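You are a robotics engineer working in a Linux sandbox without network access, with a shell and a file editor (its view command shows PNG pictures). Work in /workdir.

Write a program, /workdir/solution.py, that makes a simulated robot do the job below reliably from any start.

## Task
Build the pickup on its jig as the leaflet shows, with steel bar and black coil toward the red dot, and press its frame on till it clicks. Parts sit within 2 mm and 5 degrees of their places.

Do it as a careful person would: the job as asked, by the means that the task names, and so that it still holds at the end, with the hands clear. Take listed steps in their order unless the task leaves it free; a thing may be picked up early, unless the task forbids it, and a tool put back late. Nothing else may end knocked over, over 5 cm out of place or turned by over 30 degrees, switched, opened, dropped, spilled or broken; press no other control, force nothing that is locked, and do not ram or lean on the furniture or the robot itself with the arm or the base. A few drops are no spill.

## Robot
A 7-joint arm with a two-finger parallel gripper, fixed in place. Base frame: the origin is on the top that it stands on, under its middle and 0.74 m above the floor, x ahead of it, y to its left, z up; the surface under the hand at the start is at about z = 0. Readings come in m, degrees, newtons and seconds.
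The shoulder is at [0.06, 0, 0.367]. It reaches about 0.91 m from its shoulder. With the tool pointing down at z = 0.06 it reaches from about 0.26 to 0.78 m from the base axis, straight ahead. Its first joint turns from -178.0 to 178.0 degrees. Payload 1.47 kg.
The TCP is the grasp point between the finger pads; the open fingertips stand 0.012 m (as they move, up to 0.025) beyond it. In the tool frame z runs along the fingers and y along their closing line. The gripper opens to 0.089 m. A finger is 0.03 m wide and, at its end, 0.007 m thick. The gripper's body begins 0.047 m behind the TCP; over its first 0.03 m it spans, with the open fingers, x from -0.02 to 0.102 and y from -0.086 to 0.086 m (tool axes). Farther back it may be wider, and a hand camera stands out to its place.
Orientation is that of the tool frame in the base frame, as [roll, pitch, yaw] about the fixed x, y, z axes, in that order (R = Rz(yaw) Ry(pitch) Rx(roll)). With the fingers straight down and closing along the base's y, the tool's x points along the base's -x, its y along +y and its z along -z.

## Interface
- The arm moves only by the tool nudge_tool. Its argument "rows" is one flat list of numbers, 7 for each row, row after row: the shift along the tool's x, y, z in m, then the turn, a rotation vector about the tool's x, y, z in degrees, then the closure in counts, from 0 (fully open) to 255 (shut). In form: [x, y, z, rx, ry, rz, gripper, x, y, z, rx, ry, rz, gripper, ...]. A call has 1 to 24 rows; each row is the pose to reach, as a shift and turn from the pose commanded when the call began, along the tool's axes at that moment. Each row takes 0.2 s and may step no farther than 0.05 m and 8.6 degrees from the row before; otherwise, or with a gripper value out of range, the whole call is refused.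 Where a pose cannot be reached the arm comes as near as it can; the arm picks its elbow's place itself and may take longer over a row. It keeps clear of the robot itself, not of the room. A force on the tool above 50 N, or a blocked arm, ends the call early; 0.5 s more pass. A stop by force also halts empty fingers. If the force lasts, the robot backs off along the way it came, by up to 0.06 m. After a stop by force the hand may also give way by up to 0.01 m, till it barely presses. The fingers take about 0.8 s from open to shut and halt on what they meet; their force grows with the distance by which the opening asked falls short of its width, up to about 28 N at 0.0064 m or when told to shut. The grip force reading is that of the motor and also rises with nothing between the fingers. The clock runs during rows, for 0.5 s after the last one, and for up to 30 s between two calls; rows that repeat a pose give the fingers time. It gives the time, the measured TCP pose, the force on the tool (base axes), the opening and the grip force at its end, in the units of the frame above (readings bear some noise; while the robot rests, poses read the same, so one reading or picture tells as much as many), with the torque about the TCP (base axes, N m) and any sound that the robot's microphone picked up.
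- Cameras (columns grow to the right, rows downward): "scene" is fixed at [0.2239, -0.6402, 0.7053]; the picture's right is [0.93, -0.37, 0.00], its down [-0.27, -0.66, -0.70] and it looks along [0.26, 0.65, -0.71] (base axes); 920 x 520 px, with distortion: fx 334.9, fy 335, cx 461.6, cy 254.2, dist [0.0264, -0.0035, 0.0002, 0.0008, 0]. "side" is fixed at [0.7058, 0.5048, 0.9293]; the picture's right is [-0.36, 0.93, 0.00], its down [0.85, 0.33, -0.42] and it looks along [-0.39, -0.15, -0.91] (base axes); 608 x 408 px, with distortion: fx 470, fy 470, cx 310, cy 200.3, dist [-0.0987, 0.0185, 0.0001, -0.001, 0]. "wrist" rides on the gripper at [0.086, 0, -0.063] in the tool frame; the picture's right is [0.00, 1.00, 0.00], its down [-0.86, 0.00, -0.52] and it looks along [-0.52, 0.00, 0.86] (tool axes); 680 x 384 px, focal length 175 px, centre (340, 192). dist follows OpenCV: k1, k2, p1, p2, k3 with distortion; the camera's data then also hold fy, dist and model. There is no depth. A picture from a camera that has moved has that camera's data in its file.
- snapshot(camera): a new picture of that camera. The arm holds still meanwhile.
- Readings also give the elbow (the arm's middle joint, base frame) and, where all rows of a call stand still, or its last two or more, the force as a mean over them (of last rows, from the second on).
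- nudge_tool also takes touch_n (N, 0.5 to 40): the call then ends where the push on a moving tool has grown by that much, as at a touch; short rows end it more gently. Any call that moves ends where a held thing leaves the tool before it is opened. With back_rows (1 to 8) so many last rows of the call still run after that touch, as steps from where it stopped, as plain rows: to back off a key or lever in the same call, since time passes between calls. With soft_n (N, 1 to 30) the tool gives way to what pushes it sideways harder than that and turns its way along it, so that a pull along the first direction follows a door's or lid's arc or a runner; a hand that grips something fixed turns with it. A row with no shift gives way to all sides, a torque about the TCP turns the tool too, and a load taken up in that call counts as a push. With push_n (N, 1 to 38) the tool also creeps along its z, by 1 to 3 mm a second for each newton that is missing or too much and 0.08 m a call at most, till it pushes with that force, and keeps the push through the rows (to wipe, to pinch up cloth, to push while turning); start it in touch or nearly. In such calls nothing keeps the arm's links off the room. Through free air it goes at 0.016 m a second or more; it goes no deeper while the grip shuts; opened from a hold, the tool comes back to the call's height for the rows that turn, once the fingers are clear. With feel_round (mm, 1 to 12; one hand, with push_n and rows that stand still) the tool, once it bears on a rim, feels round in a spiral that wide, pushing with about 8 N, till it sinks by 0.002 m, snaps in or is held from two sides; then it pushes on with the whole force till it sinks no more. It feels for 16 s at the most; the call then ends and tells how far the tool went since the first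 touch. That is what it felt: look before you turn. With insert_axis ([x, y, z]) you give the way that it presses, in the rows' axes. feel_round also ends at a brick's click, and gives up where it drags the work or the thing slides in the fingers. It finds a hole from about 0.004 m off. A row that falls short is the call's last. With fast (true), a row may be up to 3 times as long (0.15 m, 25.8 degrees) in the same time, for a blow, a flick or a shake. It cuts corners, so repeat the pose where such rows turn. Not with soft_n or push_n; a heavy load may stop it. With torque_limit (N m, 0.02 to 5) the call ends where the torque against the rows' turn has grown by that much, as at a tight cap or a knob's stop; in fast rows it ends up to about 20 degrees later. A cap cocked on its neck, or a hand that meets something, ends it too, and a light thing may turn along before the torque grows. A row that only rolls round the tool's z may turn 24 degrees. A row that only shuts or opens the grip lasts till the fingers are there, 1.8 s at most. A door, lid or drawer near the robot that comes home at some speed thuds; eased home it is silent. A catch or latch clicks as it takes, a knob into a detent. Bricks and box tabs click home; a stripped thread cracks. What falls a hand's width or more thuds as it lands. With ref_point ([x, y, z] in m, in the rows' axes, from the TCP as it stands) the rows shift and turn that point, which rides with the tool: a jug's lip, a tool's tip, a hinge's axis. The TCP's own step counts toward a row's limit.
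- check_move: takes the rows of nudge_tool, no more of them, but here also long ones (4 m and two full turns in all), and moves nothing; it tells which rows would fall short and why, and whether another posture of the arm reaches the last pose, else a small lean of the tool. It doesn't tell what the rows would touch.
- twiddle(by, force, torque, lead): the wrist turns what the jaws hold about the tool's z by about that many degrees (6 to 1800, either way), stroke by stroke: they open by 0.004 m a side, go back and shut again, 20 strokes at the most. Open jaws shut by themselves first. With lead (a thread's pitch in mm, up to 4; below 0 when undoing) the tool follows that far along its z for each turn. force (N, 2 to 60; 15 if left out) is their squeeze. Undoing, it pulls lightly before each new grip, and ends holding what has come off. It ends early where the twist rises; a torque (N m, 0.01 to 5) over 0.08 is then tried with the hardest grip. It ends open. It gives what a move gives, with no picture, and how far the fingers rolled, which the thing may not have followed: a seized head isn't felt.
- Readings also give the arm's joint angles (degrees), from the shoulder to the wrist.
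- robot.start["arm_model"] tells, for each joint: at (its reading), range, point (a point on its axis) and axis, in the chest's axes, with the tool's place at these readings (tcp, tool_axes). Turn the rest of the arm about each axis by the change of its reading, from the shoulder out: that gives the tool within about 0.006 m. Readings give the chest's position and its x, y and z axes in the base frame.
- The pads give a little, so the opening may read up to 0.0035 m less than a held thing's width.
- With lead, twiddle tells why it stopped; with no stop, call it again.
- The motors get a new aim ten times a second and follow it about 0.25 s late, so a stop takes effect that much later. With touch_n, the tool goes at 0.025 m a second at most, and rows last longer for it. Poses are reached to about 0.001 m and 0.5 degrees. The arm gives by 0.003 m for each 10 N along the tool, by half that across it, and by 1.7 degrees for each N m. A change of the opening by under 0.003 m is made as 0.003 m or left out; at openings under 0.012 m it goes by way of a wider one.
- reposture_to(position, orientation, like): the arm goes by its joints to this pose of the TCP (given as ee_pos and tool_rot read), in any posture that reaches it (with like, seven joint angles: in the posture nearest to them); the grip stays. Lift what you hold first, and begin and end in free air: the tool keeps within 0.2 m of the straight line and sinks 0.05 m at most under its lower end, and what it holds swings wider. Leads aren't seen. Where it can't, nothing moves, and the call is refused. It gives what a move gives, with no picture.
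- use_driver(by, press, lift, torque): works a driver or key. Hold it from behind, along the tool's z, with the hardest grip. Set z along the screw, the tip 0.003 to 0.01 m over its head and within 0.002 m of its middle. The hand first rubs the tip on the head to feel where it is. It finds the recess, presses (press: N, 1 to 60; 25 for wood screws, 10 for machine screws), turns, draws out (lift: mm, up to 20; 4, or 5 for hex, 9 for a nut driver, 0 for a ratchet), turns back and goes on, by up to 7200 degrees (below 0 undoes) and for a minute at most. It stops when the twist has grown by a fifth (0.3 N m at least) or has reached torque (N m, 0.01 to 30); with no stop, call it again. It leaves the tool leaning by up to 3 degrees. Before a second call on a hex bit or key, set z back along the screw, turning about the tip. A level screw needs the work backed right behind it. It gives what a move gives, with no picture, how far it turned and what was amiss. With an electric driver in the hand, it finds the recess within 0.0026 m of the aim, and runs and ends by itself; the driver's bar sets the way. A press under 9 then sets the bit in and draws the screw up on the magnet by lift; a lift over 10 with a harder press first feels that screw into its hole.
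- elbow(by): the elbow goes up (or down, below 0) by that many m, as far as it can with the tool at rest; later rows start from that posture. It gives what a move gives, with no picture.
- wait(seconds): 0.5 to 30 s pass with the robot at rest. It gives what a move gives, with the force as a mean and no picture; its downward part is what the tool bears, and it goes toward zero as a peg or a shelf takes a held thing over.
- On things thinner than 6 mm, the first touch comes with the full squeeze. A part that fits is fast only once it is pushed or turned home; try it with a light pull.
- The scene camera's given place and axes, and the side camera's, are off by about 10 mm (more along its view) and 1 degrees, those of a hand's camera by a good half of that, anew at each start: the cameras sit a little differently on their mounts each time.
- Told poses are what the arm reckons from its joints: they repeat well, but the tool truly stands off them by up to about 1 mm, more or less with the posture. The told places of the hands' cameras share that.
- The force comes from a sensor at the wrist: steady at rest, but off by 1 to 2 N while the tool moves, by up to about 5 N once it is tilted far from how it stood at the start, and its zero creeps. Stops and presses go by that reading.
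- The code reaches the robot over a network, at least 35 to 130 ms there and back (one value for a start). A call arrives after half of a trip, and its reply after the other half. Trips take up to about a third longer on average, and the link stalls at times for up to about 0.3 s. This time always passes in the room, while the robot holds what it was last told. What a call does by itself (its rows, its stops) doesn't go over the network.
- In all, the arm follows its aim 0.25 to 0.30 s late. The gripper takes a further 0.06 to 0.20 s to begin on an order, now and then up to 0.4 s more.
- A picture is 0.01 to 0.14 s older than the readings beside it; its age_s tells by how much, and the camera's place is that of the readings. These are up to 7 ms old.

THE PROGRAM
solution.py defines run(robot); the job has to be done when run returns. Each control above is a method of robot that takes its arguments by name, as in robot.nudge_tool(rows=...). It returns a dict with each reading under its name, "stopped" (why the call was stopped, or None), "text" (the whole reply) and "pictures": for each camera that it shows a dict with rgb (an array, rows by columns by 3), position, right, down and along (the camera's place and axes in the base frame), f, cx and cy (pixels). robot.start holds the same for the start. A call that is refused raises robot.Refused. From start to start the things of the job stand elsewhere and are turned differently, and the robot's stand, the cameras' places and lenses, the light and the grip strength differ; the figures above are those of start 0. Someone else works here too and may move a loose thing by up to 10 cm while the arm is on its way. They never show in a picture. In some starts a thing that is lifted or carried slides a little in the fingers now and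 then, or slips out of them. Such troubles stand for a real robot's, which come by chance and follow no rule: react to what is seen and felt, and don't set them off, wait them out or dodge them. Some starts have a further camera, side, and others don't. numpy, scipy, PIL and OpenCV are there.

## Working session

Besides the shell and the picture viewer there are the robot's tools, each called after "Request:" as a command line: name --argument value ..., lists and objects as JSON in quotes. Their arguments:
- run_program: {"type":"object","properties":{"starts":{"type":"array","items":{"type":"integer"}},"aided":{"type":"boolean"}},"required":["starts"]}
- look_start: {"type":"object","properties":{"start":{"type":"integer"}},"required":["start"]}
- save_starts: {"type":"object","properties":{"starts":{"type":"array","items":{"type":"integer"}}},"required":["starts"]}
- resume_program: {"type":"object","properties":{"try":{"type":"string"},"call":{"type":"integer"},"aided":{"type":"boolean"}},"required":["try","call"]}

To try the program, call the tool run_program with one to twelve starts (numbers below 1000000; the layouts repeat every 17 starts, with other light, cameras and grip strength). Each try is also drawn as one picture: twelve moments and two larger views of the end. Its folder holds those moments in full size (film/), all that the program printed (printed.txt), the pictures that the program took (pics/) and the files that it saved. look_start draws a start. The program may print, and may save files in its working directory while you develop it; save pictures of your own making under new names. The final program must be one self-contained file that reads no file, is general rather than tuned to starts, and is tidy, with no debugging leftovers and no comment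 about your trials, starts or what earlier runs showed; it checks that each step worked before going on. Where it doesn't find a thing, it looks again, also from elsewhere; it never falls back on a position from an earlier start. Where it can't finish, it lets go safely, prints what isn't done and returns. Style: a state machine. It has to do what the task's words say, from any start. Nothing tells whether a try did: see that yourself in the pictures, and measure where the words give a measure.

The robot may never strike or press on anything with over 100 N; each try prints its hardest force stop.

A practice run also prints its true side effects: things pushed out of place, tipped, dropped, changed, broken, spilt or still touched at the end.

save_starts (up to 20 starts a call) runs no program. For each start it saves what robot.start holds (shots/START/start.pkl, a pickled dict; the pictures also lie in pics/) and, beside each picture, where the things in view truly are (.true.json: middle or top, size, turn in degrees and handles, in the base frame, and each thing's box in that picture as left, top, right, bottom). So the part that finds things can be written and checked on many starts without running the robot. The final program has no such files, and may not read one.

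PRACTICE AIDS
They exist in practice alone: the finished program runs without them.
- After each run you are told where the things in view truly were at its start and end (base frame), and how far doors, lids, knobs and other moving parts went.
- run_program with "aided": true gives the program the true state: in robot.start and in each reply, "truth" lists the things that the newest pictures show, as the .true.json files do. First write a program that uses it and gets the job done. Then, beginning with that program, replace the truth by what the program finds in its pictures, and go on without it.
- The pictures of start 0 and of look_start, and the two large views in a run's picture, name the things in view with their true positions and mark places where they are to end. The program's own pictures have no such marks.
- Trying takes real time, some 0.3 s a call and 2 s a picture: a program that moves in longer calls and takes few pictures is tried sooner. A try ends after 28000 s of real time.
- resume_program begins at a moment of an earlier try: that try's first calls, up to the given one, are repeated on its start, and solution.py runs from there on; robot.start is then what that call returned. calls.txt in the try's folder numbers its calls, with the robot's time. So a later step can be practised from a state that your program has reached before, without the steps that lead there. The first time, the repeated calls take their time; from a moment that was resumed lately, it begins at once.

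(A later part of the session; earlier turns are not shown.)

Request:
resume_program --try "026_start47" --call 72

```text
start 47: the program ran to its end; ended at 109 s after 4 calls; force stops 0; side effects: none; picture: runs/032_start47/film.png
truly, at the start (base frame, m): brass baseplate middle [0.175, -0.294, 0.014], turned 100.0 degrees; bar magnet middle [0.511, -0.192, 0.003], turned 49.0 degrees; steel keeper bar middle [0.186, -0.128, 0.015], turned 9.0 degrees; maple spacer middle [0.426, -0.442, 0.009], turned 36.0 degrees; black coil middle [0.537, -0.376, 0.009], turned 32.0 degrees; cream coil middle [0.322, -0.348, 0.006], turned 117.0 degrees; walnut face plate middle [0.408, -0.398, 0.018], turned -45.0 degrees; nickel pickup frame middle [0.381, -0.045, 0.015], turned -165.0 degrees; leaflet middle [0.606, -0.044, 0.133], turned -46.0 degrees
truly, at the end (base frame, m): brass baseplate middle [0.175, -0.294, 0.014], turned 100.0 degrees; bar magnet middle [0.511, -0.192, 0.003], turned 49.0 degrees; steel keeper bar middle [0.186, -0.128, 0.015], turned 9.0 degrees; maple spacer middle [0.426, -0.442, 0.009], turned 36.0 degrees; black coil middle [0.537, -0.376, 0.009], turned 32.0 degrees; cream coil middle [0.322, -0.348, 0.006], turned 117.0 degrees; walnut face plate middle [0.408, -0.398, 0.018], turned -45.0 degrees; nickel pickup frame middle [0.381, -0.045, 0.015], turned -165.0 degrees
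105.2 [4.4, 20.6, -57.0, 155.5, 54.4, 21.3, 56.8] [ 199.5 -285.5   82. ] 88.8 [0.193, -0.0342, 0.6312]
106.6 [-22.9, 11.5, -34.3, 158.4, 28.9, 13.5, 75.2] [-0.2 -0.1  0.2 -0.   0.1 -0.1] [0.142, -0.067, 0.6449] 88.8 None ['elbow: [0.142, -0.067, 0.6449]']
107.5 [-22.9, 11.5, -34.3, 158.4, 29.1, 13.5, 75.0] [-0.1 -0.   0.2  0.   0.  -0. ] [0.142, -0.067, 0.6449] 88.8 None ['elbow: [0.142, -0.067, 0.6449]']
[-0.1  0.1  0.2  0.   0.  -0. ]
[-19.2, 8.8, -39.6, 159.2, 22.5, 14.9, 79.9] [ 0.2  0.4 -9.5  0.   0.  -0. ]
```

Request:
resume_program --try "026_start59" --call 82

```text
start 59: the program ran to its end; ended at 131 s after 4 calls; force stops 0; side effects: hb base is still touched; picture: runs/033_start59/film.png
truly, at the start (base frame, m): brass baseplate middle [0.324, -0.07, 0.014], turned 53.0 degrees; bar magnet middle [0.342, 0.066, 0.003], turned -167.0 degrees; steel keeper bar middle [0.393, 0.24, 0.003], turned 12.0 degrees; maple spacer middle [0.487, 0.164, 0.017], turned 165.0 degrees; black coil middle [0.601, 0.01, 0.007], turned 144.0 degrees; cream coil middle [0.264, 0.269, 0.006], turned 10.0 degrees; walnut face plate middle [0.52, 0.057, 0.018], turned 0.0 degrees; nickel pickup frame middle [0.446, 0.021, 0.012], turned -77.0 degrees; leaflet middle [0.356, 0.434, 0.133], turned 3.0 degrees; copper wire spool middle [0.74, 0.434, 0.052], turned 0.0 degrees; copper wire spool middle [0.85, 0.422, 0.22], turned 0.0 degrees
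truly, at the end (base frame, m): brass baseplate middle [0.324, -0.07, 0.043], turned 53.0 degrees; bar magnet middle [0.342, 0.066, 0.003], turned -167.0 degrees; steel keeper bar middle [0.393, 0.24, 0.003], turned 12.0 degrees; maple spacer middle [0.487, 0.164, 0.017], turned 165.0 degrees; black coil middle [0.601, 0.01, 0.007], turned 144.0 degrees; cream coil middle [0.264, 0.269, 0.006], turned 10.0 degrees; walnut face plate middle [0.52, 0.057, 0.018], turned 0.0 degrees; nickel pickup frame middle [0.446, 0.021, 0.012], turned -77.0 degrees
126.5 [113.2, -21.8, -145.3, 158.6, -75.4, 12.6, -12.4] [323.3 -69.7  46.2] 42.1 [0.146, -0.125, 0.6231]
127.7 [125.3, -18.8, -156.1, 159.8, -68.5, 8.1, -17.1] [ 0.1 -0.6 -0.5  0.1 -0.  -0.1] [0.1581, -0.1021, 0.6289] 42.1 None ['elbow: [0.1581, -0.1021, 0.6289]']
128.7 [125.2, -18.9, -156.1, 159.7, -68.6, 8.1, -17.0] [ 0.1 -0.5 -0.5  0.1 -0.  -0. ] [0.1581, -0.1021, 0.6289] 42.1 None ['elbow: [0.1581, -0.1021, 0.6289]']
[ 0.1 -0.5 -0.5  0.1 -0.  -0.1]
[123.8, -15.6, -153.2, 161.9, -59.3, 8.1, -24.6] [ 0.6 -0.2 -9.8  0.1 -0.  -0.1]
```

```bash
cd /workdir && ls && wc -l src/*.py && cat src/e_hand.py
```

```text
ba.py
bak
build.py
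cal.pkl
cal4.pkl
collect.py
crop.py
dev.py
ev1.py
ev2.py
ev3.py
ev4.py
ev5.py
ev6.py
exp
fitjig.py
fitparts.py
gal.py
geo.py
gt.pkl
jigfit.pkl
jigfit2.pkl
lib0.py
mont.py
partfit.pkl
pics
rectleaf.py
runs
shots
solution.py
src
start0
t1.py
t2.py
t3.py
t4.py
t5.py
t6.py
tab.py
v
  126 src/a_geometry.py
  206 src/b_shapes.py
  150 src/c_vision.py
  424 src/d_search.py
  112 src/e_hand.py
  342 src/f_plan.py
  328 src/g_build.py
 1688 total


# ---------------------------------------------------------------- the hand

OPEN = 88.8
SHOULDER = np.array([60.0, 0.0, 367.0])


class Setback(Exception):
    """A step went wrong, so that the bench has to be looked at afresh."""


def bearing_of(pose):
    x, y, _ = pose[:3, 3] - SHOULDER
    return float(np.degrees(np.arctan2(y, x)))


def wrist_roll(pose):
    """About the angle of the last joint at a pose."""
    return float(wrap(bearing_of(pose) - heading_of(pose)))


class Hand:
    """The robot's controls, in mm and poses.

    aim is where the last order takes the tool and pose where it was read; twist tells how far the
    shoulder is turned away from the tool.
    """

    def __init__(self, robot):
        self.robot = robot
        self.mount = View.MOUNT
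        self.closure = 0
        self.clicked = False
        self.read(robot.start)
        self.aim = self.pose

    def read(self, reply):
        self.pose = shift(*np.multiply(reply["ee_pos"], 1000)) @ turn(*reply["tool_rot"])
        self.gap = 1000 * reply["finger_gap"]
        self.force = np.array(reply["contact_force"], float)
        self.twist = abs(wrap(reply["joint angles"][0] - bearing_of(self.pose)))
        self.clicked |= any(sound in str(reply.get("heard")) for sound in ("snap", "click"))
        return reply

    def follow(self, poses, **options):
        """Goes through the poses, one a row. Tells whether a touch that was asked for ended the move."""
        for start in range(0, len(poses), 20):
            leg = poses[start:start + 20]
            steps = [to_step(inv(self.aim) @ pose) for pose in leg]
            rows = [float(value) for step in steps for value in (*step[:3] / 1000, *step[3:], self.closure)]
            stopped = self.read(self.robot.nudge_tool(rows=rows, **options))["stopped"]
            self.aim = self.pose if stopped else leg[-1]
            if stopped and "touch_n" not in options:
                raise Setback(stopped)
            if stopped:
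                return True
        return False

    def line_to(self, pose, stride=45.0, **options):
        step = to_step(inv(self.aim) @ pose)
        count = int(max(norm(step[:3]) / stride, norm(step[3:]) / 8)) + 1
        return self.follow([self.aim @ from_step(step * k / count) for k in range(1, count + 1)], **options)

    def rise(self, distance, stride=10.0, **options):
        return self.line_to(shift(z=distance) @ self.aim, stride, **options)

    def open_to(self, gap):
        closure = int(np.clip(round(255 * (1 - gap / OPEN)), 0, 255))
        if closure != self.closure:
            self.closure = closure
            self.follow([self.aim])

    def rest(self):
        """Waits till the arm has stopped creeping."""
        for _ in range(5):
            before = self.pose
            self.read(self.robot.wait(seconds=0.5))
            if norm(self.pose[:3, 3] - before[:3, 3]) < 0.15:
                break
        self.aim = self.pose

    def settle(self, goal):
        """Goes to a pose close by and works off what the servos leave."""
        for _ in range(4):
            self.line_to(goal, stride=10)
            self.rest()
            error = to_step(inv(goal) @ self.pose)
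            if norm(error[:2]) < 0.25 and abs(error[5]) < 0.2:
                break

    def look(self):
        self.rest()
        return View(self.robot.snapshot(camera="wrist")["pictures"]["wrist"], self.pose, self.mount, self.gap)

    def unwind(self, pose):
        """Rises over everything and goes to a pose by the joints, into the posture with the elbow up."""
        self.rise(max(370 - self.aim[2, 3], 1), stride=45)
        self.read(self.robot.reposture_to(
            position=list(pose[:3, 3] / 1000),
            orientation=list(Rotation.from_matrix(pose[:3, :3]).as_euler("xyz", degrees=True)),
            like=[bearing_of(pose), 0, 0, 120, 0, 60, wrist_roll(pose)]))
        self.rest()

    def bear_down(self, most, depth):
        """Pushes down ever harder till it clicks, giving way to what pushes the tool aside."""
        top = self.pose[2, 3]
        for _ in range(16):
            if self.clicked or self.force[2] > most or top - self.pose[2, 3] > depth:
                break
            self.line_to(shift(*np.clip(0.2 * self.force[:2], -1.0, 1.0), -1.5) @ self.aim, stride=1.0)
        self.line_to(shift(z=0.5) @ self.pose, stride=3.0)
```

```bash
cd /workdir && cat src/f_plan.py
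```

```text
# ---------------------------------------------------------------- planning

PALM = Boxes.spanning((-38, 38, -60, 60, -150, -60), (30, 106, -45, 45, -110, -47), (-55, 55, -55, 55, -290, -150))
STAND = Boxes.spanning((-140, 135, -135, 260, 0, 102), (-5, 125, -65, 65, 102, 420))
SHELVES = Boxes.spanning((-800, -288, 210, 500, 0, 330), (288, 800, 210, 500, 0, 330))
SHEET = Boxes.spanning((-215, 215, -3, 300, -60, 5))
MAT = Boxes.spanning((-1200, 1200, -1200, 1200, -100, 0))
HOVER = 36.0


def hand_boxes(gap):
    return Boxes.joined([finger_boxes(gap), PALM])


def reachable(pose):
    """Whether the arm gets to a pose with its elbow up and no joint at its limit."""
    axis = pose[:3, 2]
    flange = pose[:3, 3] - 247 * axis - SHOULDER
    inward = -flange * (1, 1, 0)
    wrist = flange + 76 * unit(inward - axis * (inward @ axis))
    return norm(wrist[:2]) > 135 and 168 < norm(wrist) < 641 and abs(wrist_roll(pose)) < 158


def lean_and_heading(pose):
    """A tool pose as a lean (a level rotation vector) after a heading that the last joint can follow."""
    axis = np.cross(-UP, pose[:3, 2])
    lean = unit(axis) * (180 - tilt_of(pose))
    upright = from_step(np.r_[0, 0, 0, -lean]) @ pose
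    return lean, bearing_of(pose) - wrap(bearing_of(pose) - heading_of(upright))


def glide(start, goal, stride):
    """Rows from one pose to another that turn the way round that the last joint allows."""
    first, last = (np.r_[pose[:3, 3], np.hstack(lean_and_heading(pose))] for pose in (start, goal))
    change = last - first
    count = int(max(norm(change[:3]) / stride, (norm(change[3:6]) + abs(change[6])) / 8)) + 1
    states = [first + change * k / count for k in range(1, count + 1)]
    return [from_step(state[:6]) @ turn(x=180, z=state[6]) for state in states] if norm(change) > 0.01 else []


def raised(pose, height):
    return placed(pose, (*pose[:2, 3], max(pose[2, 3], height)))


class Bench:
    """What is known of the bench: its fixtures, the stack built so far and the loose parts.

    base is the pose of the baseplate in its seat, and wood the red level of the jig in the pictures.
    """

    def __init__(self, jig_pose, leaflet=None):
        self.jig = Body(JIG, jig_pose)
        self.leaflet = jig_pose @ shift(0, 145) @ turn(x=63) if leaflet is None else leaflet
        self.base = jig_pose @ shift(z=BASEPLATE_HEIGHT)
        self.wood = 200.0
        self.built = []
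        self.loose = {}

    @property
    def frame(self):
        return self.jig.pose

    def stack(self, without=None):
        parts = tuple(part for part in self.built if part is not without)
        return [Body(stack_shape(parts), self.base)] if parts else []

    def fixtures(self):
        return [self.jig, *(Body(RACK, self.frame @ shift(x)) for x in RACK_PLACES), *self.stack()]

    def bodies(self, without=None):
        return [*self.fixtures(), *(body for part, body in self.loose.items() if part is not without)]

    def furniture(self):
        return Boxes.joined([STAND, SHELVES.at(self.frame), SHEET.at(self.leaflet)])

    def clutter(self, without=None):
        return Boxes.joined([MAT, *(body.boxes for body in self.bodies(without))])

    def seat_of(self, part):
        return self.base @ shift(*part.seat)

    def is_seated(self, part, pose):
        """Whether a part at that pose lies in its seat, or as deep in it as it goes without a push."""
        ways = [turn(), turn(z=180)][:1 + part.reversible]
        errors = [np.abs(to_step(inv(self.seat_of(part) @ shift(z=part.proud)) @ pose @ way)) for way in ways]
        return any((error < (1.7, 1.7, 1.3 + part.proud, 9, 3, 3)).all() for error in errors)

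    def seen_on_stack(self, part, views):
        """A part's body if the views show it at its seat or close to it, else None."""
        body, under = Body(part.shape, self.seat_of(part), (1, 1, 1, 2, 1, 1)), [self.jig, *self.stack(without=part)]
        adjust([body, self.jig], views, under[1:], reaches=(3, 2, 1.5, 1.2))
        return body if presence(part, body, under, views) > 0.36 else None

    def seen_seated(self, part, views):
        body = self.seen_on_stack(part, views)
        return body if body and self.is_seated(part, body.pose) else None

    def strays(self, views):
        """Strikes parts that have left the stack off those built, from the top, and gives them."""
        struck = []
        for part in self.built[::-1]:
            if not any(covers(upper, part) for upper in self.built) and not self.seen_on_stack(part, views):
                self.built.remove(part)
                struck.append(part)
        return struck

    def within_reach(self, points):
        """Whether each point lies on the part of the bench where things are sought."""
        return (np.abs(apply(inv(self.frame), points)[:, :2] - (0, -55)) < (400, 325)).all(1)

    def roomy(self, pose, gap, margin=10.0):
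        """Whether the arm reaches a pose and the hand keeps clear of the furniture there."""
        return reachable(pose) and hand_boxes(gap).at(pose).clearance(self.furniture(), margin) >= margin

    def route(self, start, goal, gap, load=None):
        """Rows that lift the hand, take it across by the freest way and lower it. A load is carried low and slowly."""
        heights, stride = ((68, 86, 105, 170), 30) if load else ((105, 170), 45)
        moving = Boxes.joined([hand_boxes(gap), *([load.boxes] if load else [])])
        around, routes = Boxes.joined([self.clutter().grown(4), self.furniture()]), []
        for by_hub, height in itertools.product((False, True), heights):
            stops = [raised(start, height), raised(goal, height)]
            if by_hub:
                hub = apply(self.frame, (30, -70, max(height, 130)))
                stops[1:1] = [downward(hub, lean_and_heading(pose)[1]) for pose in (start, goal)]
            hazard = sum(4 - moving.at(pose).clearance(around, 4) + (not reachable(pose))
                         for leg in itertools.pairwise(stops) for pose in [leg[0], *glide(*leg, 15)])
            routes.append((hazard, [start, *stops, goal]))
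            if hazard == 0:
                break
        stops = min(routes, key=lambda route: route[0])[1]
        return [pose for leg in itertools.pairwise(stops) for pose in glide(*leg, stride)]


@dataclass(eq=False)
class Grip:
    """A way to hold a part: the tool's pose in the part's frame, the width between the pads, the play
    that each finger has before it closes, and by how much the width may shrink if the part turns flat."""
    tool: np.ndarray
    width: float
    play: float
    cost: float
    squeeze: float = 0.0

    @property
    def opening(self):
        return min(OPEN, self.width + 2 * self.play)


@dataclass(eq=False)
class Transfer:
    """How a part is taken, and its pose where it is set down; that is None if it goes to its seat."""
    part: Part
    grip: Grip
    spot: np.ndarray = None

    @property
    def roll(self):
        """The part's roll when it is set down."""
        return 0.0 if self.spot is None else np.degrees(np.arctan2(self.spot[2, 1], self.spot[2, 2]))


def grip_pose(axis, flip, slide, tips, pitch, width):
    """The tool's pose over a thing's underside. The fingers close along its axis, with their middle
    slid along the other one and their lowest corner at the height of tips."""
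    heading = (90 if axis == "x" else 0) + 180 * flip
    sideways = (0, slide) if axis == "x" else (slide, 0)
    corner = -15 * np.sign(pitch)
    return (shift(*sideways, tips) @ downward((0, 0, 0), heading) @ shift(corner) @ turn(y=pitch)
            @ shift(-corner, 0, -tip_depth(width)))


def seating_grips(part):
    for rank, (axis, slide, tips) in enumerate(part.grips):
        width = part.shape.size["xy".index(axis)]
        for flip, play in itertools.product((0, 1), (4.0, 2.2)):
            yield Grip(grip_pose(axis, flip, slide, tips, 0, width), width, play, rank - play / 2)


def any_grips(part, roll):
    """All grips whose pads get enough of the part's sides or ends.

    A narrow part can also be pinched with the hand leaning sideways, by two opposite long edges.
    """
    foot, (length, breadth, height) = footing(part, roll)
    bottom, top = (6.0, 8.5) if part is BASEPLATE else (0.0, height)
    middle = shift(z=(bottom + top) / 2)
    depths = {max(1.3, bottom - 3), max(1.3, (bottom + top) / 2 - 1), max(1.3, top - 4)}
    depths, least_area = ({-3.0, 0.0}, 60) if part is FACE_PLATE else (depths, 20)
    ways = [("x", 0, length, breadth / 2 - 3 if breadth > 30 else 3.75, depths), ("y", 0, breadth, length / 2, depths)]
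    for lean in (-36, -24, -12, 12, 24, 36) if breadth < 30 else ():
        cos, sin = np.cos(np.radians(lean)), abs(np.sin(np.radians(lean)))
        lower_edge = height / 2 - abs(height * cos - breadth * sin) / 2
        ways.append(("y", lean, breadth * cos + height * sin, length / 2, (lower_edge - 1.5, lower_edge - 3.5)))
    for axis, lean, width, half, depths in ways:
        base = foot @ middle @ turn(x=lean) @ inv(middle)
        across, up = np.meshgrid(np.linspace(-half, half, 21), np.linspace(bottom, top, 9))
        face = np.c_[across.ravel() * (axis == "y"), across.ravel() * (axis == "x"), up.ravel()]
        slides = np.linspace(-1, 1, 9) * (30 if axis == "y" else half + 8)
        for flip, slide, tips, pitch in itertools.product((0, 1), slides, depths, range(-36, 37, 12)):
            tool = grip_pose(axis, flip, slide, tips, pitch, width)
            x, _, z = apply(inv(tool), face).T
            area = np.mean((np.abs(x) < 15) & (z < tip_depth(width))) * 2 * half * (top - bottom)
            if area > least_area:
                cost = (abs(slide) + abs(pitch) + abs(lean)) / 15 + 60 / area + (axis == "x" or lean != 0) + (tips == 0)
                squeeze = width - min(breadth, height) if lean else 0.0
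                yield from (Grip(base @ tool, width, play, cost - play / 2, squeeze) for play in (4.5, 2.2))


def can_take(bench, part, pose, grip):
    """Whether the open hand gets down to a grip, and closes, without touching anything else.

    The thin face plate is taken with the fingertips right down on what it lies on.
    """
    tool, around = pose @ grip.tool, bench.clutter(without=part)
    least = -0.3 if part is FACE_PLATE else 0.6
    if not reachable(tool) or finger_boxes(grip.width).at(tool).clearance(around, 1) < least:
        return False
    around = Boxes.joined([around, part.shape.boxes.at(pose)])
    way_in = [backed_off(pose, grip, distance) for distance in (0, 8, 20, HOVER)]
    return all(hand_boxes(grip.opening).at(step).clearance(around, 1) >= 0.9 and bench.roomy(step, grip.opening, 6)
               for step in way_in)


def backed_off(pose, grip, distance):
    """The tool's pose at some distance over its grip on a part."""
    return shift(*distance * (pose @ turn(x=-roll_of(pose)))[:3, 2]) @ pose @ grip.tool


def free_spots(bench, part):
    """Places on the open mat in front of the jig, the most convenient first."""
    clutter = Boxes.joined([bench.furniture(), *(body.boxes for body in bench.bodies(without=part))])
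    spots = []
    for x, y in itertools.product(range(-150, 301, 25), range(-260, -109, 25)):
        spot = bench.frame @ shift(x, y)
        room = Boxes.spanning((-35, 35, -35, 35, 0, 30)).at(spot).clearance(clutter, 45)
        stretch = abs(norm((spot[:3, 3] - SHOULDER)[:2]) - 450)
        if room > 15:
            spots.append((np.hypot(x, y) + max(0, stretch - 50) * 3 - 6 * room, spot))
    return [spot for _, spot in sorted(spots, key=lambda entry: entry[0])[:4]]


def set_down_pose(bench, part, grip, roll, spots):
    """A pose just over the mat at which a part, held so and rolled so, can be let go; None if there is none."""
    held = Boxes.joined([part.shape.boxes, finger_boxes(grip.width).at(grip.tool)])
    around = bench.clutter(without=part)
    for spot, yaw in itertools.product(spots, (0, 180, 45, -135, -45, 135, 90, -90)):
        level = spot @ turn(z=yaw)
        pose = level @ shift(z=-held.at(turn(x=roll)).corners()[..., 2].min()) @ turn(x=roll)
        tool = pose @ grip.tool
        if (abs(wrist_roll(tool)) < (120 if tilt_of(tool) > 150 else 50) and PALM.at(tool).clearance(around) > 8
                and bench.roomy(tool, OPEN) and bench.roomy(raised(tool, 105), OPEN)):
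            return pose
    return None


def plan_seating(bench, part):
    """A transfer straight to the seat, if the part lies level and such a grip is free."""
    body = bench.loose[part]
    if tilt_of(inv(bench.frame) @ body.pose) > 4:
        return None
    twins = [body.pose, body.pose @ turn(z=180)][:1 + part.reversible]
    seat = bench.seat_of(part)
    options = [(grip.cost + (abs(wrist_roll(pose @ grip.tool)) + abs(wrist_roll(seat @ grip.tool))) / 400, pose, grip)
               for pose in twins for grip in seating_grips(part) if bench.roomy(seat @ grip.tool, grip.opening)]
    for _, pose, grip in sorted(options, key=lambda option: option[0]):
        if can_take(bench, part, pose, grip):
            body.pose = pose
            return Transfer(part, grip)
    return None


def plan_righting(bench, part, spots):
    """A transfer that takes a fallen part by its ends and rolls it past the point where it tips onto the next face."""
    pose = bench.loose[part].pose
    roll = roll_of(pose)
    _, (length, breadth, height) = footing(part, roll)
    angle = max(52.0, np.degrees(np.arctan2(breadth, height)) + 14)
    options = []
    for grip, way in itertools.product(any_grips(part, roll), (-np.sign(roll),) if abs(roll) == 90 else (-1, 1)):
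        rolled = turn(x=roll + way * angle)
        drop = (part.shape.boxes.at(rolled).corners()[..., 2].min()
                - finger_boxes(length).at(rolled @ grip.tool).corners()[..., 2].min())
        if grip.width == length and drop < 9 and tilt_of(rolled @ grip.tool) > 120:
            options.append((grip.cost + max(drop, 0), roll + way * angle, grip))
    for _, new_roll, grip in sorted(options, key=lambda option: option[0]):
        if can_take(bench, part, pose, grip):
            spot = set_down_pose(bench, part, grip, new_roll, spots)
            if spot is not None:
                return Transfer(part, grip, spot)
    return None


def plan_moving(bench, part, spots):
    """A transfer that lays a part level on the open mat."""
    pose = bench.loose[part].pose
    roll = roll_of(pose)
    for grip in sorted(any_grips(part, roll), key=lambda grip: grip.cost + (180 - tilt_of(pose @ grip.tool)) / 30):
        if can_take(bench, part, pose, grip):
            spot = set_down_pose(bench, part, grip, roll, spots)
            if spot is not None:
                return Transfer(part, grip, spot)
    return None


def plan_transfer(bench, part):
    spots = free_spots(bench, part)
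    direct = plan_righting(bench, part, spots) if roll_of(bench.loose[part].pose) else plan_seating(bench, part)
    return direct or plan_moving(bench, part, spots)


def viewpoints(bench, target, aside, earlier, start):
    """Poses for a close look at a point, best first: about so far aside of it, and from a side not yet seen."""
    options, clutter = [], bench.clutter()
    for heading, back, pitch, lift in itertools.product(range(0, 360, 20), (25, 60, 95), (0, 18), (0, 30)):
        facing = downward((0, 0, 0), heading, pitch)
        eye = target + back * turn(z=heading)[:3, 0]
        pose = placed(facing, (*(eye - apply(facing, View.MOUNT[:3, 3]))[:2], max(82, target[2] + 50) + lift))
        camera = apply(pose, View.MOUNT[:3, 3])
        novelty = min([norm((camera - view.camera[:3, 3])[:2]) for view in earlier] + [100])
        swing = abs(lean_and_heading(pose)[1] - lean_and_heading(start)[1])
        options.append((0.6 * abs(back - aside) + 0.5 * pitch + lift + 0.12 * swing - novelty, pose))
    return (pose for _, pose in sorted(options, key=lambda option: option[0])
            if bench.roomy(pose, OPEN) and hand_boxes(OPEN).at(pose).clearance(clutter, 10) >= 10)


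def jig_viewpoints(frame, lowest):
    """Poses for looks at the jig from several sides, ever closer."""
    for swing, back, height in ((0, 30, 200), (100, 50, 130), (20, 30, lowest), (-100, 50, lowest)):
        heading = bearing_of(frame) + swing
        yield downward(frame[:3, 3] + (back - 86) * turn(z=heading)[:3, 0] + (0, 0, height), heading)


def survey_viewpoints(bench, wide):
    """Poses over the bench's quarters, each drawn in toward the jig till there is room for the hand."""
    corners = ((170, -110), (170, 80), (-170, 80), (-170, -110))
    for swing, order in ((-40, 1), (40, -1)) if wide else ((-90, 1), (90, -1)):
        for corner in corners[::order]:
            poses = (bench.frame @ downward((*share * np.array(corner) * (1.5 if wide else 1), 170), swing)
                     for share in np.arange(1, 0, -0.1))
            yield from itertools.islice((pose for pose in poses if bench.roomy(pose, OPEN, 15)), 1)
```

```bash
cd /workdir && cat src/g_build.py
```

```text
# ---------------------------------------------------------------- the job

LOOK_OUTS = [turn(z=bearing) @ downward((380, 0, 420), swing, 25)
             for bearing, swing in ((0, 0), (35, 0), (-35, 0), (20, 60), (-20, -60))]


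class Builder:
    """The state machine. Each state is a method that gives the next one."""

    SETBACKS = 25
    PICKS = 14
    SURE = 0.2

    def __init__(self, robot):
        self.robot = robot
        self.hand = Hand(robot)
        self.jig_guess = None
        self.bench = None
        self.look_outs = iter(LOOK_OUTS)
        self.views = []
        self.transfer = None
        self.held = None
        self.setbacks = 0
        self.picks = dict.fromkeys(STEPS, 0)
        self.booked = set()
        self.doubted = set()

    @property
    def part(self):
        """The part whose turn it is."""
        return next((part for part in STEPS if part not in self.bench.built), None)

    def run(self):
        state = self.look_out
        while state:
            try:
                state = state()
            except (Setback, self.robot.Refused) as trouble:
                print(f"Setback in '{state.__name__}': {trouble}")
                self.setbacks += 1
                if state == self.finish:
                    return
                state = self.recover if self.setbacks < self.SETBACKS else self.finish

    # ---- helpers

    def go(self, goal):
        self.hand.follow(self.bench.route(self.hand.aim, goal, self.hand.gap, self.held))

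    def look_from(self, pose):
        self.go(pose)
        return self.hand.look()

    def close_ups(self, target, asides):
        views = []
        for aside in asides:
            pose = next(viewpoints(self.bench, target, aside, views, self.hand.aim), None)
            if pose is None:
                raise Setback("there is no room for a close look")
            views.append(self.look_from(pose))
        return views

    def measure(self, part, guess, views):
        """Seeks a part about a pose. Gives its body, or None if the views don't show it there."""
        search = Search(self.bench, views, lambda points: norm(points[:, :2] - guess[:2, 3], axis=1) < 60)
        merit, body = search.examine(part, [guess, *(body.pose for _, body in search.candidates(part)[:3])])
        if merit < self.SURE:
            return None
        body.pose = search.bedded(part, body.pose)
        return body

    def book(self, body):
        """Counts the part whose turn it was as built. The baseplate sets the place of all others."""
        bench, part = self.bench, self.part
        if part is BASEPLATE:
            x, y, _, _, _, yaw = to_step(inv(bench.base) @ body.pose)
            bench.base = bench.base @ shift(x, y) @ turn(z=yaw)
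        bench.built = [step for step in STEPS if step in (*bench.built, part)]
        self.booked.add(part)

    def check_grip(self):
        """Raises a setback if the fingers don't stand as wide as the part that they should hold."""
        if not -4.0 - self.transfer.grip.squeeze < self.hand.gap - self.transfer.grip.width < 3.0:
            raise Setback(f"the fingers aren't holding the {self.transfer.part.name}")

    def let_go(self):
        self.held = None
        self.hand.open_to(self.hand.gap + 6)
        self.hand.rise(35)
        self.hand.open_to(OPEN)

    def lower(self, tool):
        """Lowers what is held onto the mat, where it should touch at that pose of the tool."""
        self.go(shift(z=14) @ tool)
        self.hand.line_to(shift(z=-4) @ tool, stride=1.5, touch_n=2)
        self.hand.rest()

    def put_aside(self):
        """Lays whatever is still held on the open mat, and opens the hand."""
        if self.held and self.hand.gap > 3:
            part, grip, roll = self.transfer.part, self.transfer.grip, self.transfer.roll
            spot = set_down_pose(self.bench, part, grip, roll, free_spots(self.bench, part))
            try:
                if spot is not None:
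                    self.lower(spot @ grip.tool)
            finally:
                self.let_go()
        self.held = None

    # ---- states

    def look_out(self):
        """Looks for the jig from high up."""
        pose = next(self.look_outs, None)
        if pose is None:
            return self.finish
        self.hand.mount = View.MOUNT
        self.hand.unwind(pose)
        self.views = [self.hand.look()]
        self.jig_guess = find_jig(self.views[0])
        return self.look_out if self.jig_guess is None else self.calibrate

    def calibrate(self):
        """Measures the jig, the camera's place in the hand and the leaflet."""
        bench, views = Bench(self.jig_guess), self.views
        for pose in jig_viewpoints(bench.frame, 85):
            self.hand.follow(bench.route(self.hand.aim, pose, OPEN))
            views.append(self.hand.look())
        jig_pose, self.hand.mount, share = fit_jig(bench.frame, views)
        if share < 0.72:
            return self.look_out
        self.bench = bench = Bench(jig_pose, find_leaflet(jig_pose, views))
        views += [self.look_from(pose) for pose in survey_viewpoints(bench, wide=False)]
        jig_pose, self.hand.mount, _ = refit_jig(jig_pose, views, (4, 3, 2, 1.5, 1.2))
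        self.bench = bench = Bench(jig_pose, bench.leaflet)
        self.views = views[1:]
        bench.wood = np.median(shades(apply(jig_pose, outline(50, 42, 20)[:, 0]), views[1:5], bench.jig.boxes.grown(-1)))
        return self.survey

    def survey(self):
        """Finds all loose parts afresh, and sees whether those built still lie in their seats."""
        bench = self.bench
        bench.loose = {}
        views = self.views or [self.look_from(pose) for pose in (*jig_viewpoints(bench.frame, 115),
                                                                 *survey_viewpoints(bench, wide=False))]
        self.views = []
        bench.built = [part for part in STEPS if part in self.booked]
        bench.strays(views[1:4])
        while self.part and (body := bench.seen_seated(self.part, views[1:4])):
            self.book(body)
        missing = [part for part in STEPS if part not in bench.built]
        found = Search(bench, views, bench.within_reach).find(missing)
        if len(found) < len(missing):
            views += [self.look_from(pose) for pose in survey_viewpoints(bench, wide=True)]
            found = Search(bench, views, bench.within_reach).find(missing)
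        bench.loose = found
        if self.part and self.part not in found:
            raise Setback(f"the {self.part.name} isn't to be seen")
        return self.inspect if self.part else self.press

    def inspect(self):
        """Measures the next part from close by, and plans how to take it."""
        bench, part = self.bench, self.part
        if self.hand.twist > 60:
            self.go(LOOK_OUTS[0])
            self.hand.unwind(LOOK_OUTS[0])
        guess = bench.loose[part]
        self.views = self.close_ups(guess.centre, (35, 95, 95, 95, 95) if roll_of(guess.pose) else (35, 35, 35))
        del bench.loose[part]
        body = norm(guess.centre - bench.seat_of(part)[:3, 3]) < 30 and bench.seen_seated(part, self.views)
        if body:
            return self.accept(body)
        body = self.measure(part, guess.pose, self.views)
        if body is None:
            raise Setback(f"the {part.name} isn't where it was")
        bench.loose[part] = body
        self.picks[part] += 1
        if self.picks[part] > self.PICKS:
            return self.finish
        self.transfer = plan_transfer(bench, part)
        if self.transfer is None:
            raise Setback(f"there is no way to take the {part.name}")
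        return self.take

    def take(self):
        """Has a last look at the part from right above it, grips it and lifts it."""
        hand, part, grip = self.hand, self.transfer.part, self.transfer.grip
        body = self.bench.loose[part]
        hand.open_to(grip.opening)
        view = self.look_from(backed_off(body.pose, grip, HOVER))
        body.slack = (1, 1, 0, 0, 0, 1) if tilt_of(body.pose) < 0.1 else (0.5,) * 6
        adjust([body], [*self.views, view], self.bench.bodies(without=part), reaches=(2, 1.5, 1.2))
        if support(part.shape.edges, body.pose[None], [EdgeMap(view)])[0] < 0.25 * part.clarity:
            raise Setback(f"the {part.name} has been moved")
        pose = view.told @ inv(view.tool) @ body.pose
        hand.settle(backed_off(pose, grip, HOVER - 10))
        hand.line_to(pose @ grip.tool, stride=5, touch_n=4)
        hand.rest()
        if norm(hand.pose[:3, 3] - (pose @ grip.tool)[:3, 3]) > 2.5:
            hand.line_to(backed_off(pose, grip, HOVER), stride=10)
            raise Setback(f"the fingers met something on their way to the {part.name}")
        in_hand = inv(hand.pose) @ pose
        hand.open_to(0)
        self.check_grip()
        in_hand[1, 3] -= apply(in_hand, (0, 0, part.shape.size[2] / 2))[1]
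        self.held = Body(part.shape, in_hand, held=True)
        del self.bench.loose[part]
        self.booked.discard(part)
        hand.line_to(backed_off(pose, grip, 20), stride=5)
        self.check_grip()
        return self.approach if self.transfer.spot is None else self.relay

    def relay(self):
        """Sets the part down on the open mat, to take it again with a better grip."""
        part, spot = self.transfer.part, self.transfer.spot
        self.lower(spot @ self.transfer.grip.tool)
        self.check_grip()
        self.let_go()
        lying = shift(*spot[:2, 3]) @ turn(z=heading_of(spot)) @ inv(footing(part, roll_of(spot))[0])
        self.bench.loose[part] = Body(part.shape, lying)
        return self.inspect

    def approach(self):
        """Carries the part to the jig and, looking past it, makes sure that the stack is as it was left."""
        bench, part = self.bench, self.transfer.part
        hover = shift(z=part.entry + 8) @ bench.seat_of(part) @ inv(self.held.pose)
        poses = [hover @ shift(-past) for past in (55, 45, 35) if bench.roomy(hover @ shift(-past), self.hand.gap, 6)]
        if bench.built and poses and part not in self.doubted:
            view = self.look_from(poses[0])
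            for stray in bench.strays([view]):
                self.doubted.add(part)
                raise Setback(f"the {stray.name} isn't to be seen in its seat")
            stack, = bench.stack()
            stack.slack = (0.6, 0.6, 0, 0, 0, 0.5)
            adjust([stack, bench.jig], [view], reaches=(2, 1.5, 1.2))
            bench.base = stack.pose
        return self.insert

    def insert(self):
        """Brings the part over its seat by sight and lowers it into it; where it catches, it tries anew."""
        hand, bench, part = self.hand, self.bench, self.transfer.part
        self.go(shift(z=part.entry) @ bench.seat_of(part) @ inv(self.held.pose))
        for x, y in ((0, 0), (0, 0), (0.8, 0), (-0.8, 0), (0, 0.7), (0, -0.7), (1.6, 0), (-1.6, 0)):
            goal = self.sight_seat(part)
            hand.settle(shift(z=part.entry - 1) @ goal @ shift(x, y))
            self.check_grip()
            hand.rise(-part.entry - 1, stride=1.5, touch_n=8, soft_n=1.5)
            hand.rest()
            self.check_grip()
            if hand.pose[2, 3] - goal[2, 3] < 1.4 + 2 * part.proud:
                if part is FRAME:
                    hand.bear_down(most=34, depth=5)
                self.let_go()
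                return self.check
            hand.rise(part.entry + goal[2, 3] - hand.pose[2, 3], stride=4)
        raise Setback(f"the {part.name} doesn't go into its seat")

    def sight_seat(self, part):
        """Measures the part in the fingers and the jig under it. Gives the tool's pose that seats the part."""
        bench, view = self.bench, self.hand.look()
        self.check_grip()
        self.held, score = find_in_hand(part, self.held.pose, view)
        adjust([bench.jig, *bench.stack()], [view], [self.held], reaches=(3, 2, 1.5, 1.2))
        goal = bench.seat_of(part) @ inv(self.held.pose)
        room = finger_boxes(self.hand.gap).at(goal).clearance(bench.clutter(), 1)
        if score < 0.5 or tilt_of(goal) < 170 or room < -1.2:
            raise Setback(f"the {part.name} has slid too far in the fingers")
        return view.told @ inv(view.tool) @ goal

    def check(self):
        """Sees whether the part that was let go lies in its seat."""
        bench, part = self.bench, self.part
        expected = Body(part.shape, bench.seat_of(part))
        body = bench.seen_seated(part, [self.hand.look(), *self.close_ups(expected.centre, (35,))])
        if body or (part is FRAME and self.hand.clicked):
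            return self.accept(body or expected)
        bench.loose[part] = expected
        return self.inspect

    def accept(self, body):
        """Books a seated part, and gives the state for the next one."""
        self.book(body)
        self.views = []
        if self.part is None:
            return self.press
        return self.inspect if self.part in self.bench.loose else self.survey

    def press(self):
        """Presses on the frame's long rims with the fingertips till it clicks."""
        hand = self.hand
        for x, swing in ((0, 20), (0, -20), (8, 20), (-8, -20)):
            if hand.clicked:
                break
            hand.open_to(36)
            top = self.bench.seat_of(FRAME) @ downward((x, 0, FRAME.shape.size[2] + tip_depth(36)), swing)
            self.go(shift(z=9) @ top)
            hand.settle(shift(z=8) @ top)
            hand.rise(-9, stride=1, touch_n=3)
            hand.bear_down(most=38, depth=4.5)
            self.let_go()
        return self.finish

    def recover(self):
        """Frees the hand after a setback, to look at everything again."""
        self.hand.rest()
        self.put_aside()
        if self.hand.closure == 255:
            self.hand.open_to(self.hand.gap + 8)
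        self.hand.rise(max(130 - self.hand.aim[2, 3], 1))
        self.hand.open_to(OPEN)
        self.views = []
        return self.survey if self.bench else self.look_out

    def finish(self):
        """Takes the hand clear and tells what isn't done."""
        undone = [f"the {part.name} isn't in its seat" for part in STEPS if not self.bench or part not in self.bench.built]
        undone += ["the frame hasn't clicked"] * (not self.hand.clicked)
        print("Not done: " + "; ".join(undone) + "." if undone else "The pickup is built and its frame has clicked.")
        self.put_aside()
        self.hand.rise(max(180 - self.hand.aim[2, 3], 1), stride=20)
        self.hand.open_to(OPEN)
        return None


def run(robot):
    Builder(robot).run()
```

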